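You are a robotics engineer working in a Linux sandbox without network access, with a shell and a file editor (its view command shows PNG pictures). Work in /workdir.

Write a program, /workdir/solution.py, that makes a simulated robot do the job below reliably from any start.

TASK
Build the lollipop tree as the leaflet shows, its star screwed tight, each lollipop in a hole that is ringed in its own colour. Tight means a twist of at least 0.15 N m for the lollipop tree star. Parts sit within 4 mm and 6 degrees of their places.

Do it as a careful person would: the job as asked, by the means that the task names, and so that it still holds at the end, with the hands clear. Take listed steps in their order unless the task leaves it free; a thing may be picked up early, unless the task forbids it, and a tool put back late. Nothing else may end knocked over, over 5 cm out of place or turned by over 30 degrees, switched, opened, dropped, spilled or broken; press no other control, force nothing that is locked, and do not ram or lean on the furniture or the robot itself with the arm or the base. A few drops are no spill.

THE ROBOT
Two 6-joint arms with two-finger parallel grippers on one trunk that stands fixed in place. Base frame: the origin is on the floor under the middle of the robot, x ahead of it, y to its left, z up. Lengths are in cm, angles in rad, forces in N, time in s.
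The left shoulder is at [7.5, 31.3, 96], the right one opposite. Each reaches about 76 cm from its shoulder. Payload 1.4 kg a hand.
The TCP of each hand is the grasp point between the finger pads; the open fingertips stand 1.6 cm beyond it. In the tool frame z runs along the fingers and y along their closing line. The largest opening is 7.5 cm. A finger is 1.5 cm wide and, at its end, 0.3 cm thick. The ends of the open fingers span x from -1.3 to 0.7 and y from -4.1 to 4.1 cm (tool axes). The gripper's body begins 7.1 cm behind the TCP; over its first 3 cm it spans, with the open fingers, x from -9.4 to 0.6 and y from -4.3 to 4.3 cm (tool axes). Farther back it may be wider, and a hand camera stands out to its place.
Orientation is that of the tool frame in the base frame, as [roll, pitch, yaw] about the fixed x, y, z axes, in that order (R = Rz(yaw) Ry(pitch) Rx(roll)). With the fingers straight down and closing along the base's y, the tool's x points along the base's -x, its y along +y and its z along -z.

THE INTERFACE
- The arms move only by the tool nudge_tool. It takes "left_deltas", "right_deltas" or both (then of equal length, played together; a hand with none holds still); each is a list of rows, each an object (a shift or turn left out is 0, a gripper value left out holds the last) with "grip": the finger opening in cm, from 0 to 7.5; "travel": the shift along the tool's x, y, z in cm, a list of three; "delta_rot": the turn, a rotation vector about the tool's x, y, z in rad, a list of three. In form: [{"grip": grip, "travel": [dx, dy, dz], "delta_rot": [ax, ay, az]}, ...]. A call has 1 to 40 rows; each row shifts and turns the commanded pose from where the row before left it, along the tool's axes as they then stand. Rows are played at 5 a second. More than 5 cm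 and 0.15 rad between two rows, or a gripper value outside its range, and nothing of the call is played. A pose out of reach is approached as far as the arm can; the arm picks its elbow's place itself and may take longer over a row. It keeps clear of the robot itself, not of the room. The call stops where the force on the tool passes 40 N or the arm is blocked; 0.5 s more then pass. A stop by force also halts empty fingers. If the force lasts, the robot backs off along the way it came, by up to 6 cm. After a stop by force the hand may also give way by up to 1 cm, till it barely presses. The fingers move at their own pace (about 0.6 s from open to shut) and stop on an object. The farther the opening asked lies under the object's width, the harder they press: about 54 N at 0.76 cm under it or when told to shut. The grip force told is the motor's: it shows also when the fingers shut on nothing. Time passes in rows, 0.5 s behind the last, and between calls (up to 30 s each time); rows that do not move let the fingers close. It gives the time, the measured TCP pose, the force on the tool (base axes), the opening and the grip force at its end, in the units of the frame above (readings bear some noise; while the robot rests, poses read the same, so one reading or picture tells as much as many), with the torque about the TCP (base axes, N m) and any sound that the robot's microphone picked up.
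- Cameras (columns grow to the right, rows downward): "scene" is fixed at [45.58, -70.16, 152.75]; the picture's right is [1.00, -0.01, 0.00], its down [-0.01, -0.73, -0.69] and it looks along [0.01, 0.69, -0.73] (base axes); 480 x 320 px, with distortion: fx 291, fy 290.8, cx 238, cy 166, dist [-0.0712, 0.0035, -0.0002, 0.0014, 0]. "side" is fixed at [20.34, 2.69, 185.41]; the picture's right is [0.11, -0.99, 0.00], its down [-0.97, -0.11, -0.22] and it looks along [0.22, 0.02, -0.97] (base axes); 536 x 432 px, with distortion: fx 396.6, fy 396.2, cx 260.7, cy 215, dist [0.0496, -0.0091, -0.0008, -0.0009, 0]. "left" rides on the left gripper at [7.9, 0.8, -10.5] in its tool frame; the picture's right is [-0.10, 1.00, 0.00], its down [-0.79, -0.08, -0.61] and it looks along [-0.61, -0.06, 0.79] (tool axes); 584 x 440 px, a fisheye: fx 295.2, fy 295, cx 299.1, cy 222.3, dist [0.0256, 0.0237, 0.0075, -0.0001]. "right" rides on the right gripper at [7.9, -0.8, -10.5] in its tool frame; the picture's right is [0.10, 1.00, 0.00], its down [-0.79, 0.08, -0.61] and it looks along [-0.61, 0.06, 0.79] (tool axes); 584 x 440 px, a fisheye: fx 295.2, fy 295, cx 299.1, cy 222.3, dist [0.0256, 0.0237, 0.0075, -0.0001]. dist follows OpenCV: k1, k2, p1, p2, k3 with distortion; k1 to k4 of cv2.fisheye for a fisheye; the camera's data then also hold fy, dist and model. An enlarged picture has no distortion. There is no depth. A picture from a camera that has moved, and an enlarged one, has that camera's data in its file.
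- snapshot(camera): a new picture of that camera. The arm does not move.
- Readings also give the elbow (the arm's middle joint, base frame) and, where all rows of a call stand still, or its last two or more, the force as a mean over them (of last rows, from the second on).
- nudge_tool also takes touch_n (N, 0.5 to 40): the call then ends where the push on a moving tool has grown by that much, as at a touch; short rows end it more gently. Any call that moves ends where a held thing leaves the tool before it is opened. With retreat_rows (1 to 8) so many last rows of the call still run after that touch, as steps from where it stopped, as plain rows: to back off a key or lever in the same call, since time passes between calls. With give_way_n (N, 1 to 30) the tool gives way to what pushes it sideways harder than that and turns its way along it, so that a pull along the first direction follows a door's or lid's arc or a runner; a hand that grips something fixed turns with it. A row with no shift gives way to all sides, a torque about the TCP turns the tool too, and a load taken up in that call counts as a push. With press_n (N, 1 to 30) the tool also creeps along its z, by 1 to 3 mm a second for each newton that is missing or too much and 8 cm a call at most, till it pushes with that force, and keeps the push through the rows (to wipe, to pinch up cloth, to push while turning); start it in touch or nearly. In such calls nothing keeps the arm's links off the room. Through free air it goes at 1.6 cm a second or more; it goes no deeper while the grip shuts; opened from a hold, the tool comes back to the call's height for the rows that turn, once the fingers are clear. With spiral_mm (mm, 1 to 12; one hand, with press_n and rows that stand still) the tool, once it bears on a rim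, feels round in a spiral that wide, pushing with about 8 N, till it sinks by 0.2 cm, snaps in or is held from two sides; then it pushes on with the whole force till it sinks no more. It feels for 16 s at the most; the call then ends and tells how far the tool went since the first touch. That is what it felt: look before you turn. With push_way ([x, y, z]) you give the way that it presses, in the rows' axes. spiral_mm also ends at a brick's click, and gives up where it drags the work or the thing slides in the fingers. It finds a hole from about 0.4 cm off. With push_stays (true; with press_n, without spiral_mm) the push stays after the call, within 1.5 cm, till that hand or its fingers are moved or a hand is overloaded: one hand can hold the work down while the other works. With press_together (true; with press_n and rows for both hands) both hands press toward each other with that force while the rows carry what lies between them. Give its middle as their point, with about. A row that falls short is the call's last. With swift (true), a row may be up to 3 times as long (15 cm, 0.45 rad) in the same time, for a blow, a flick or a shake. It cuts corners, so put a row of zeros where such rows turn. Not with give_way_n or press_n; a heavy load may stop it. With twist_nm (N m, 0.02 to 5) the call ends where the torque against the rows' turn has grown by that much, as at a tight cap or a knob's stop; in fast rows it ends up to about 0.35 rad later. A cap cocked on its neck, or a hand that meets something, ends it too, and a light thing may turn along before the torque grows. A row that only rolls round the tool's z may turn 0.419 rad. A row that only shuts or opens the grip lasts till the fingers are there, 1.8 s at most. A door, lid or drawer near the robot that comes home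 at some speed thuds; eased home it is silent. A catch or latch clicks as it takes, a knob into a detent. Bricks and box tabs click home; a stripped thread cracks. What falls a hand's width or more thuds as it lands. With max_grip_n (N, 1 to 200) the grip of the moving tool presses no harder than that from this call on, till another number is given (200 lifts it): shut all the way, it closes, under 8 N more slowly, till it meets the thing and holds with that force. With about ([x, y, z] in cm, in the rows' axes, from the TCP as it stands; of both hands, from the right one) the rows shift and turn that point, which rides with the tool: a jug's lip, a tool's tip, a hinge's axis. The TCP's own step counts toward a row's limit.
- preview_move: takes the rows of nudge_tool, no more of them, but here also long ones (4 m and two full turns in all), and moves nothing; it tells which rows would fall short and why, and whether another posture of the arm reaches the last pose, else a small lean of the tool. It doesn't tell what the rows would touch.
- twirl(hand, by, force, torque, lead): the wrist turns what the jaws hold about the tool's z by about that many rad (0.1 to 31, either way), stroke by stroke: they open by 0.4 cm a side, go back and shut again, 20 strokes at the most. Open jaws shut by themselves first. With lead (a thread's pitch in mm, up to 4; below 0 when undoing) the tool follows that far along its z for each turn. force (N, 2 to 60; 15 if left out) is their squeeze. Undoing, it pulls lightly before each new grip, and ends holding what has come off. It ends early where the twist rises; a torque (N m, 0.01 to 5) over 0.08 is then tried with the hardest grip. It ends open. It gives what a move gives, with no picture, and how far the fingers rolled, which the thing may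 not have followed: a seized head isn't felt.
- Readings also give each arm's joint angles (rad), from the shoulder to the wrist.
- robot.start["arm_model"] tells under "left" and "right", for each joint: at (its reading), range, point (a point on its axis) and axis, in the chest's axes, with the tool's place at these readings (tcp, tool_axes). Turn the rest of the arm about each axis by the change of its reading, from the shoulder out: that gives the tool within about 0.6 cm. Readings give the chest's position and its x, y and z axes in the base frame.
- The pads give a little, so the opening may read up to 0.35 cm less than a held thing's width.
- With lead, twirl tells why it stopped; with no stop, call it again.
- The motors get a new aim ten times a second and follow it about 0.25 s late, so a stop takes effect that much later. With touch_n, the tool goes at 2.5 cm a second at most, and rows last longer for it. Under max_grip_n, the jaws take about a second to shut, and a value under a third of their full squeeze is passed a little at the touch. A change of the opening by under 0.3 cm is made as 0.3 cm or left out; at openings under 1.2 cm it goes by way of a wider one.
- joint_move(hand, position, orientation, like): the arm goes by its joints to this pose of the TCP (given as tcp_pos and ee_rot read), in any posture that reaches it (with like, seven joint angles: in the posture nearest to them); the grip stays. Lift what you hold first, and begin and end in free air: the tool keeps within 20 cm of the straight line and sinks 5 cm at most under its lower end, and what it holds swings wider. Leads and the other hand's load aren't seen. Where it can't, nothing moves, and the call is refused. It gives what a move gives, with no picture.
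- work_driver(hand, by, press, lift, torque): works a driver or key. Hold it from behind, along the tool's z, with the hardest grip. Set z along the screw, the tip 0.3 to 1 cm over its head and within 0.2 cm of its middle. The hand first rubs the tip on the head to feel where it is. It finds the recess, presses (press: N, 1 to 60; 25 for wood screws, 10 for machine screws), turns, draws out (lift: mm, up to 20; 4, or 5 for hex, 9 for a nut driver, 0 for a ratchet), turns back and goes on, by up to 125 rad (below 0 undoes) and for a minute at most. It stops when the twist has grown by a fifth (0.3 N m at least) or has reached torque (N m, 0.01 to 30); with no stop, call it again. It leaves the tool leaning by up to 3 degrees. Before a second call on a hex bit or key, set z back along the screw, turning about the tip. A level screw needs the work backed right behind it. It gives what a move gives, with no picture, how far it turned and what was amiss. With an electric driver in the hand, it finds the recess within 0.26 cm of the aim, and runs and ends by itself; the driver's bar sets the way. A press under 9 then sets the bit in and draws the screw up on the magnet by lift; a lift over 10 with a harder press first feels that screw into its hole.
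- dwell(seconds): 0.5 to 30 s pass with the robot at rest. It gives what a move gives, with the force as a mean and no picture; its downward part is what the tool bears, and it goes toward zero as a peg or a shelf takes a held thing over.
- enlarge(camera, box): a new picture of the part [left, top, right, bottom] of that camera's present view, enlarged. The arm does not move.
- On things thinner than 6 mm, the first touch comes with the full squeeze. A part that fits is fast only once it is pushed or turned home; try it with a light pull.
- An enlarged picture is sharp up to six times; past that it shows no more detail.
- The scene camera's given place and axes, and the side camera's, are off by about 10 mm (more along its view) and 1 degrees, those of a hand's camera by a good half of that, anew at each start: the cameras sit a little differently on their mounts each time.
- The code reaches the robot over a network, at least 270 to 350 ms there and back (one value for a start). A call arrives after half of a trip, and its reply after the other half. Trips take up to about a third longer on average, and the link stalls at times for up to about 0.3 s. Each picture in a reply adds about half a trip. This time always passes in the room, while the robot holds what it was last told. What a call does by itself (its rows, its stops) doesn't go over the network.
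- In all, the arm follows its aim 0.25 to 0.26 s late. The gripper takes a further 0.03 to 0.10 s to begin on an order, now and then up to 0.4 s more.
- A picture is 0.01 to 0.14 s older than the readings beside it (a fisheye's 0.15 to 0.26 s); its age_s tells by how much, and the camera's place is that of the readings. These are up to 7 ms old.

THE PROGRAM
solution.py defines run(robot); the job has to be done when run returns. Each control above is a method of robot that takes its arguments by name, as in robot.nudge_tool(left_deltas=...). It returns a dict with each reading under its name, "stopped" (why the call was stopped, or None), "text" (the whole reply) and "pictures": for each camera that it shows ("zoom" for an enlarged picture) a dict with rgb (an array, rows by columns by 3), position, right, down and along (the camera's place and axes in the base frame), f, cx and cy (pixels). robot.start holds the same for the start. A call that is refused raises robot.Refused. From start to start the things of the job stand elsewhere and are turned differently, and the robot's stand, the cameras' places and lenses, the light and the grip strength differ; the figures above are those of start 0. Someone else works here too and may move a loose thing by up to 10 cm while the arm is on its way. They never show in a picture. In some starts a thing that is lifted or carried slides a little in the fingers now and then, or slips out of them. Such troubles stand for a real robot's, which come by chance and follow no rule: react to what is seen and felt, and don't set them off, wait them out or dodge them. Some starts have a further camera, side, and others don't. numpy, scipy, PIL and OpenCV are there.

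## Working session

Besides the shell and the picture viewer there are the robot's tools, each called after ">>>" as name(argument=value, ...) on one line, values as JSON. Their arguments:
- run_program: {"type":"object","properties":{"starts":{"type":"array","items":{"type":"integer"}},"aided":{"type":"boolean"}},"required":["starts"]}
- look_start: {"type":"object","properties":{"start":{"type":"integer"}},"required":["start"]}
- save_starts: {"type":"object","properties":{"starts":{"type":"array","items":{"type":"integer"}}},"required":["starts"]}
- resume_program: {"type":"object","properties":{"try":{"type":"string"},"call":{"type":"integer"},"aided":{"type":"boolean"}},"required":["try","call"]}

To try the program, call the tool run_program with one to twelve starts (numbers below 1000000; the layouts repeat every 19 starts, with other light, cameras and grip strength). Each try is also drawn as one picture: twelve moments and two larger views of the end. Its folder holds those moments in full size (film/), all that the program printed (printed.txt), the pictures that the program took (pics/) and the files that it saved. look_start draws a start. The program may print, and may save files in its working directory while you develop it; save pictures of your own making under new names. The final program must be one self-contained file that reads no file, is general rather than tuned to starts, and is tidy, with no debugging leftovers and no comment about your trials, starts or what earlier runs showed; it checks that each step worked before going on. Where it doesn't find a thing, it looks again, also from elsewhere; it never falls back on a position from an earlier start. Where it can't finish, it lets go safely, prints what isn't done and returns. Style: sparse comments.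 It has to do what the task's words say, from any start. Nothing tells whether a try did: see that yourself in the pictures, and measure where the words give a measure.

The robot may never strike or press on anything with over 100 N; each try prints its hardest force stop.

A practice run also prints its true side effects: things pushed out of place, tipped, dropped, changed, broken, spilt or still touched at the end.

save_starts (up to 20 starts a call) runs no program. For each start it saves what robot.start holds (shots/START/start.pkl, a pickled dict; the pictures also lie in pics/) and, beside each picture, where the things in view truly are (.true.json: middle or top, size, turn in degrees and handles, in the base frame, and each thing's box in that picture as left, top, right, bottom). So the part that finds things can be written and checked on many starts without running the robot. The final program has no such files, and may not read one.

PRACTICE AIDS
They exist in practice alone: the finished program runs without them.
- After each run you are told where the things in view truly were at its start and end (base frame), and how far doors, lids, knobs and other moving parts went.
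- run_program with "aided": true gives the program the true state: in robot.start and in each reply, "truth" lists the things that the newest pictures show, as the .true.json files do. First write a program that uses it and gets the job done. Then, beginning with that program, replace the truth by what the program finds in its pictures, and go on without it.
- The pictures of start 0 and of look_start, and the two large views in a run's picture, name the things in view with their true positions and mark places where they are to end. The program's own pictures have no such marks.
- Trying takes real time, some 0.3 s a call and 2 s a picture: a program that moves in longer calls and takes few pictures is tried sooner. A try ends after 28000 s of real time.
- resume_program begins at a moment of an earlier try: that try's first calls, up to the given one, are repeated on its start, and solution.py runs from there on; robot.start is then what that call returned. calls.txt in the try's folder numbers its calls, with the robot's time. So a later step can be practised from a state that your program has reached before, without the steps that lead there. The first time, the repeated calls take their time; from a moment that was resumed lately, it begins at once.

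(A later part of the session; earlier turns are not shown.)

```bash
cd /workdir; ls; ls dev; cat build.sh; wc -l dev/*.py
```

```text
a.png
b.png
balls0.pkl
balls1.pkl
build.sh
cal
conv.py
dev
kin.py
lib.py
m0.png
m1.png
mkst.py
mont.py
mt.py
o0.txt
o1.txt
pics
res.pkl
rings.pkl
runs
shots
solution.py
st
start0
sv
t.py
t1.py
t2.py
t3.py
tl.py
dbg.py
e1.py
e2.py
e3.py
e4.py
p1.py
p2.py
p2a.py
p2b.py
p2c.py
p3.py
p4.py
p5.py
p6.py
x0.py
x1.py
#!/bin/bash
# build.sh [extra files] -> solution.py (debug build) and lib.py
cd /workdir; cat dev/p1.py dev/dbg.py dev/p[2-9]*.py > lib.py; cat lib.py "$@" > solution.py
   38 dev/dbg.py
   33 dev/e1.py
   34 dev/e2.py
    2 dev/e3.py
   18 dev/e4.py
  232 dev/p1.py
  109 dev/p2.py
   50 dev/p2a.py
  106 dev/p2b.py
  294 dev/p2c.py
  131 dev/p3.py
  190 dev/p4.py
  199 dev/p5.py
  161 dev/p6.py
   87 dev/x0.py
  103 dev/x1.py
 1787 total
```

```bash
cd /workdir; cat dev/p1*.py dev/dbg*.py dev/p2.py
```

```text
"""Builds the lollipop tree with two arms, guided by the hand cameras. Lengths are in cm."""
import itertools

import cv2
import numpy as np
from scipy import ndimage
from scipy.optimize import least_squares
from scipy.spatial.distance import cdist
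from scipy.spatial.transform import Rotation

PI = np.pi
X, Y, Z = np.eye(3)


class Trouble(Exception):
    """A step did not work."""


# ---------------------------------------------------------------- geometry

def norm(v):
    return np.linalg.norm(v, axis=-1)


def unit(v):
    return np.asarray(v, float) / (norm(v)[..., None] + 1e-12)


def pose(p=(0, 0, 0), R=np.eye(3)):
    p = np.asarray(p, float)
    T = np.zeros(np.broadcast_shapes(p.shape[:-1], R.shape[:-2]) + (4, 4))
    T[..., :3, :3], T[..., :3, 3], T[..., 3, 3] = R, p, 1
    return T


def turn(axis, angle=1.0):
    v = np.asarray(angle, float)[..., None] * axis
    return pose(R=Rotation.from_rotvec(v.reshape(-1, 3)).as_matrix().reshape(v.shape[:-1] + (3, 3)))


def rotvec(T):
    return Rotation.from_matrix(T[..., :3, :3]).as_rotvec()


def twist(x):
    return pose(x[..., :3]) @ turn(x[..., 3:6])


def inv(T):
    R = np.swapaxes(T[..., :3, :3], -1, -2)
    return pose(-(R @ T[..., :3, 3:])[..., 0], R)


def at(T):
    return T[..., :3, 3]


def axis(T, k=2):
    return T[..., :3, k]


def carry(T, points):
    return np.asarray(points, float) @ np.swapaxes(T[..., :3, :3], -1, -2) + at(T)[..., None, :]


def frame(p, z, x=(0.9, 0.31, 0.17)):
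    z = unit(z)
    y = unit(np.cross(z, x))
    return pose(p, np.stack(np.broadcast_arrays(np.cross(y, z), y, z), -1))


def angle(a, b):
    return np.arccos(np.clip(np.sum(unit(a) * unit(b), -1), -1, 1))


def wrap(a, period=2 * PI):
    return (a + period / 2) % period - period / 2


def grid(*values):
    return [g.ravel() for g in np.meshgrid(*values, indexing='ij')]


def circle(n, radius=1.0, z=0.0, start=0.0):
    a = start + np.arange(n) * 2 * PI / n
    return np.c_[radius * np.cos(a), radius * np.sin(a), np.full(n, z)]


def tube(radius, z0, z1, n=32):
    return np.r_[circle(n, radius, z0), circle(n, radius, z1)]


def brick(xs, ys, zs):
    return np.array(list(itertools.product(xs, ys, zs)), float)


def beads(a, b, r0, r1, n):
    """A row of n spheres (x, y, z, radius) from a to b."""
    return np.linspace([*a, r0], [*b, r1], n)


def spheres(T, local):
    moved = carry(T, local[:, :3])
    return np.concatenate([moved, np.broadcast_to(local[:, 3:], moved.shape[:-1] + (1,))], -1)


def directions(n):
    k = np.arange(n) + 0.5
    z = 1 - 2 * k / n
    return np.c_[np.sqrt(1 - z * z) * np.cos(2.39996 * k), np.sqrt(1 - z * z) * np.sin(2.39996 * k), z]


# ---------------------------------------------------------------- kinematics

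UPPER, FORE, WRIST, HAND = 26.4, (24.5, 0, 6.0), 7.4, (4.4, 0, 16.63)
LOW = np.array([-2.0, -1.53, 0.04, -1.535, -1.535, -2.059])
HIGH = np.array([2.0, 2.05, 3.05, 1.535, 1.535, 2.059])
BACKLASH = np.array([0.0019, 0, 0, 0, 0.0007, 0.0003])
FINGER = np.vstack([beads((low + r, r, z), (0.65 - r, r, z), r, r, n) for z, low, r, n in (
    (1.45, -0.75, 0.17, 4), (1.0, -1.15, 0.21, 4), (0.5, -1.55, 0.25, 4), (-0.1, -2.05, 0.31, 4),
    (-0.9, -2.7, 0.46, 4), (-1.9, -3.6, 0.7, 3), (-3.1, -4.9, 1.0, 3), (-4.6, -8.6, 1.4, 4))])
PALM = np.vstack([beads((-7.9, y, -7), (-0.9, y, -7), 1.85, 1.85, 4) for y in (-3.5, -1.2, 1.2, 3.5)]
                 + [beads((-4.4, 0, -10.5), (-4.4, 0, -16.6), 3.7, 3.9, 3), beads((0.5, 0, -11.6), (5.5, 0, -11.6), 1.2, 1.2, 3)])


def hand(width):
    """Spheres that fill the gripper at an opening."""
    finger = FINGER + [0, width / 2, 0, 0]
    return np.vstack([finger, finger * [1, -1, 1, 1], PALM])


def links(q):
    """Frames of upper arm, forearm, wrist, wrist yoke and tool, seen from the shoulder."""
    q = np.moveaxis(q, -1, 0)
    upper = turn(Z, q[0]) @ pose(2 * X) @ turn(Y, q[1])
    fore = upper @ pose(UPPER * Z) @ turn(Y, q[2] - PI / 2)
    wrist = fore @ pose(FORE) @ turn(Y, q[3])
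    yoke = wrist @ pose(WRIST * X) @ turn(Z, q[4]) @ turn(Y, PI / 2)
    return upper, fore, wrist, yoke, yoke @ turn(Z, q[5]) @ pose(HAND)


def solve(T):
    """Joint angles for tool poses seen from the shoulder; nan out of reach."""
    w = at(T @ pose(-np.array(HAND)))
    q0 = np.arctan2(w[..., 1], w[..., 0])
    Q = turn(Z, -q0) @ T
    z = axis(Q)
    q4, pitch = np.arcsin(np.clip(z[..., 1], -1, 1)), np.arctan2(-z[..., 2], z[..., 0])
    M = inv(turn(Y, pitch) @ turn(Z, q4) @ turn(Y, PI / 2)) @ Q
    r, h = norm(w[..., :2]) - 2 - WRIST * np.cos(pitch), w[..., 2] + WRIST * np.sin(pitch)
    d = np.hypot(r, h)
    c = (UPPER ** 2 + d ** 2 - np.dot(FORE, FORE)) / (2 * UPPER * d)
    q1 = np.arctan2(r, h) - np.arccos(np.where(np.abs(c) < 1, c, np.nan))
    slope = np.arctan2(UPPER * np.cos(q1) - h, r - UPPER * np.sin(q1)) + np.arctan2(FORE[2], FORE[0])
    return np.stack([q0, q1, slope - q1 + PI / 2, pitch - slope, q4, np.arctan2(M[..., 1, 0], M[..., 0, 0])], -1)


def leeway(q):
    return np.nan_to_num(np.minimum(q - LOW, HIGH - q), nan=-1).min(-1)


# ---------------------------------------------------------------- pictures

def camera_pose(picture):
    R = np.array([picture['right'], picture['down'], picture['along']], float).T
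    return pose(picture['position'], Rotation.from_matrix(R).as_matrix())


class View:
    """A hand camera's picture with the joint angles it was taken at."""

    def __init__(self, arm, picture):
        self.arm, self.width, self.rgb = arm, arm.width, picture['rgb']
        self.f = np.array([picture['f'], picture.get('fy', picture['f'])])
        self.c = np.array([picture['cx'], picture['cy']])
        self.k = picture['dist'] if picture.get('model') == 'fisheye' else None
        self.q = arm.read_joints(camera_pose(picture) @ inv(arm.mount)) + arm.slack
        self.cache, self.others = {}, np.zeros((0, 4))
        self.place()

    def place(self):
        self.tool = self.arm.fk(self.q)
        self.T = self.tool @ self.arm.eye

    def bend(self, t):
        return t * np.polyval([*self.k[::-1], 1], t * t)

    def pixel(self, c):
        if self.k is None:
            return c[..., :2] / np.maximum(c[..., 2:], 1e-3) * self.f + self.c
        r = norm(c[..., :2]) + 1e-9
        return c[..., :2] * (self.bend(np.arctan2(r, c[..., 2])) / r)[..., None] * self.f + self.c

    def project(self, points):
        return self.pixel((np.asarray(points, float) - at(self.T)) @ self.T[:3, :3])

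    def sight(self, px):
        xy = (np.asarray(px, float) - self.c) / self.f
        if self.k is None:
            return unit(np.concatenate([xy, np.ones_like(xy[..., :1])], -1))
        table = np.linspace(0, 1.6, 800)
        t = np.interp(norm(xy), self.bend(table), table)[..., None]
        return np.concatenate([unit(xy) * np.sin(t), np.cos(t)], -1)

    def ray(self, px):
        return self.sight(px) @ self.T[:3, :3].T

    def on_level(self, px, z):
        d = self.ray(px)
        return at(self.T) + d * ((z - self.T[2, 3]) / np.minimum(d[..., 2:], -1e-3))

    def sample(self, image, px, outside=0.0):
        px = np.asarray(px, np.float32)
        flat = px.reshape(-1, 2)
        padded = np.resize(flat, (len(flat) // 1024 + 1, 1024, 2))
        out = cv2.remap(image, padded, None, cv2.INTER_LINEAR, borderValue=(outside,) * 4)
        return out.reshape((-1,) + image.shape[2:])[:len(flat)].reshape(px.shape[:-1] + image.shape[2:])

    def kept(self, key, make):
        if key not in self.cache:
            self.cache[key] = np.asarray(make(), np.float32)
        return self.cache[key]

    @property
    def smooth(self):
        return self.kept('smooth', lambda: cv2.GaussianBlur(self.rgb.astype(np.float32), (0, 0), 0.7) + 2)

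    @property
    def tone(self):
        """Red-blue and green-magenta log chroma and log brightness, relative to the base's white."""
        mix = np.array([[1, 0, -1], [-0.5, 1, -0.5], [1 / 3, 1 / 3, 1 / 3]]).T
        return self.kept('tone', lambda: np.log(self.smooth / self.arm.white) @ mix)
import pickle, time, os, io, types
np.set_printoptions(precision=2, suppress=True, linewidth=170)
CALLS = [0]
OFF = os.environ.get('OFF')
def LOG(*a):
    a = [round(float(x), 2) if isinstance(x, (float, np.floating)) else x for x in a]
    if OFF: print(*a)
    else:
        with open('log.txt', 'a') as f: print(CALLS[0], *a, file=f)
_G = globals()
class _P(pickle.Pickler):
    def persistent_id(self, o):
        if type(o).__name__ in ('Robot', 'Spy'): return 'robot'
        if isinstance(o, type) and _G.get(o.__name__) is o and o.__module__ == __name__: return 'class:' + o.__name__
        if isinstance(o, dict) and 'smooth' in o: return 'cache'
class _U(pickle.Unpickler):
    robot = None
    def persistent_load(self, k):
        return self.robot if k == 'robot' else {} if k == 'cache' else _G[k[6:]]
def SAVE(name, obj):
    if OFF: return
    with open(name + '.pkl', 'wb') as f: _P(f).dump(obj)
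def LOAD(path, robot=None):
    u = _U(open(path, 'rb')); u.robot = robot
    return u.load()
class Spy:
    def __init__(self, robot):
        self.r = robot; self.start = robot.start; self.Refused = robot.Refused; self.truth = robot.start.get('truth'); self.clock = 0
    def __getattr__(self, name):
        def call(**kw):
            CALLS[0] += 1
            r = getattr(self.r, name)(**kw)
            if r.get('truth'): self.truth = r['truth']
            self.clock = r.get('clock', self.clock); self.last = r
            for k in r:
                if 'sound' in k or 'heard' in k: LOG('   SOUND', k, r[k])
            return r
        return call


# ---------------------------------------------------------------- the base's rings, and calibration on them

RING_INK = {'red': (0.84, 0.34, 0.32), 'orange': (0.98, 0.57, 0.33), 'green': (0.39, 0.69, 0.40),
            'blue': (0.34, 0.53, 0.85), 'purple': (0.53, 0.40, 0.70), 'pink': (0.95, 0.52, 0.66)}
BASE_HOLES = circle(10, 8.8)


def blobs(mask, least):
    count, labels, stats, _ = cv2.connectedComponentsWithStats(mask.astype(np.uint8))
    for k in range(1, count):
        x, y, w, h, area = stats[k]
        if area >= least and x > 1 and y > 1 and x + w < mask.shape[1] - 1 and y + h < mask.shape[0] - 1:
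            window = np.s_[y - 2:y + h + 2, x - 2:x + w + 2]
            yield window, labels[window] == k


def ring_marks(view, size):
    """Centre, colour name and surrounding white of coloured rings that are at most size pixels wide."""
    paper = cv2.morphologyEx(view.smooth, cv2.MORPH_CLOSE, np.ones((int(size) | 1,) * 2, np.uint8))
    ratio = view.smooth / cv2.blur(paper, (5, 5))
    ink = np.ptp(ratio, axis=-1)
    marks = []
    for window, blob in blobs(ink > 0.15, 12):
        strength = np.percentile(ink[window][blob], 85)
        colour = np.median(ratio[window][blob & (ink[window] > 0.8 * strength)], axis=0)
        white = np.median(paper[window][blob], axis=0)
        disc = np.zeros(blob.shape, np.uint8)
        cv2.fillConvexPoly(disc, cv2.convexHull(np.argwhere(blob)[:, ::-1]), 1)
        weight = np.maximum(np.clip(ink[window] / strength, 0, 1) * ndimage.binary_dilation(disc), ndimage.binary_erosion(disc, iterations=2))
        hue = {name: angle(np.log(colour) - np.log(colour).mean(), np.log(c) - np.log(c).mean()) for name, c in RING_INK.items()}
        if strength > 0.2 and colour.max() > 0.5 and white.min() > 0.62 * white.max() and blob.sum() > 0.5 * disc.sum():
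            marks.append((np.array(ndimage.center_of_mass(weight))[::-1] + [window[1].start, window[0].start], hue, white))
    return marks


def spot_base(view):
    """The base's pose as this view has it, with the pixels and colours of the rings it shows, or None."""
    marks = [m for m in ring_marks(view, 31) if view.ray(m[0])[2] < -0.25]
    if len(marks) < 7:
        return None
    px = np.array([m[0] for m in marks])
    floor = (view.on_level(px, view.T[2, 3] - 1) - at(view.T)) @ [1, 1j, 0]
    model = BASE_HOLES @ [1, 1j, 0]
    i, j = np.nonzero(~np.eye(len(px), dtype=bool))
    scale = (floor[j] - floor[i]) / (model[3] - model[0])
    gap = np.abs((floor[i, None] + scale[:, None] * (model - model[0]))[..., None] - floor) / (np.abs(scale)[:, None, None] + 1e-9)
    best = np.argmax(np.maximum(1.5 - gap.min(2), 0).sum(1) * (np.abs(scale) > 1 / 60) * (np.abs(scale) < 1 / 10))
    middle = (floor[i[best]] - scale[best] * model[0]) / np.abs(scale[best])
    T = pose(at(view.T) + [middle.real, middle.imag, -1 / np.abs(scale[best])]) @ turn(Z, np.angle(scale[best]))
    match, seen = gap[best].argmin(1), gap[best].min(1) < 1.5
    for limit in (3, 1.2, 0.9):
        if seen.sum() < 7:
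            return None
        miss = lambda x: (view.project(carry(T @ twist(x), BASE_HOLES[seen])) - px[match[seen]]).ravel()
        T = T @ twist(least_squares(miss, np.zeros(6), loss='soft_l1', f_scale=0.3).x)
        gap = norm(view.project(carry(T, BASE_HOLES))[:, None] - px)
        match, seen = gap.argmin(1), gap.min(1) < limit
    if seen.sum() < 7 or axis(T)[2] < 0.95:
        return None
    return T, {k: marks[match[k]] for k in np.flatnonzero(seen)}


def ring_sights(views):
    """The base's rough pose, the rings that each view shows of it, and the rings' colours."""
    spots = [(v, s) for v in views for s in [spot_base(v)] if s]
    yaws = np.array([np.arctan2(T[1, 0], T[0, 0]) for _, (T, _) in spots])
    yaw = np.angle(np.exp(10j * yaws).sum()) / 10
    sights, hues = [], [[] for _ in BASE_HOLES]
    for (view, (_, marks)), own in zip(spots, yaws):
        for k, (px, hue, _) in marks.items():
            hole = (k + round((own - yaw) * 5 / PI)) % 10
            sights.append((view, hole, view.sight(px)))
            hues[hole].append(list(hue.values())[:5])
    for arm in {view.arm for view in views}:
        arm.white = np.median([m[2] for v, (_, marks) in spots if v.arm is arm for m in marks.values()], axis=0)
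    base = pose(np.median([at(T) for _, (T, _) in spots], axis=0)) @ turn(Z, yaw)
    return base, sights, [list(RING_INK)[np.argmin(np.median(h, axis=0))] for h in hues]


def calibrate(arms, base, rings, balls=(), levels=()):
    """Fits the arms' errors and the base's pose, which it returns, to sights of rings and balls.

    A sight is a view, the ring's or ball's number and its place in that camera's frame. Most balls lie at their level over the base."""
    views, number, seen = zip(*rings, *balls)
    number, seen, n = np.array(number), np.array(seen), len(rings)
    q, owner = np.array([v.q for v in views]), np.array([arms.index(v.arm) for v in views])
    member = (number[n:] == np.unique(number[n:])[:, None]) * 1.0
    prior = np.r_[[0.03] * 6, [0.7] * 3, [0.01] * 3, [0.25] * 3, [0.02] * 2]

    def miss(x):
        E = np.zeros((len(q), 4, 4))
        for k, (arm, error) in enumerate(zip(arms, x[4:].reshape(2, -1))):
            arm.error = error * prior
            E[owner == k] = arm.fk(q[owner == k]) @ arm.eye
        rays = unit((E[:, :3, :3] @ seen[..., None])[..., 0])
        across = np.eye(3) - 0.995 * rays[n:, :, None] * rays[n:, None]
        rough = at(E[n:]) + rays[n:] * norm(seen[n:])[:, None]
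        centres = np.linalg.solve(np.tensordot(member, across, 1), np.tensordot(member, across @ rough[..., None], 1))[..., 0]
        points = np.r_[carry(pose(x[:3]) @ turn(Z, x[3]), BASE_HOLES[number[:n]]), member.T @ centres]
        heights = 12 * np.tanh((centres[:, 2] - x[2] - levels) / 0.8)
        return np.r_[(unit(points - at(E)) - rays).ravel() / 0.001, heights, x[4:]]

    start = np.r_[at(base), rotvec(base)[2], np.ravel([arm.error / prior for arm in arms])]
    x = least_squares(miss, start, loss='soft_l1', f_scale=2).x
    LOG('calibration', len(rings), len(balls), np.sqrt(np.mean(miss(x)[:3 * n] ** 2)), x[:4])  #D
    miss(x)
    return pose(x[:3]) @ turn(Z, x[3])
```

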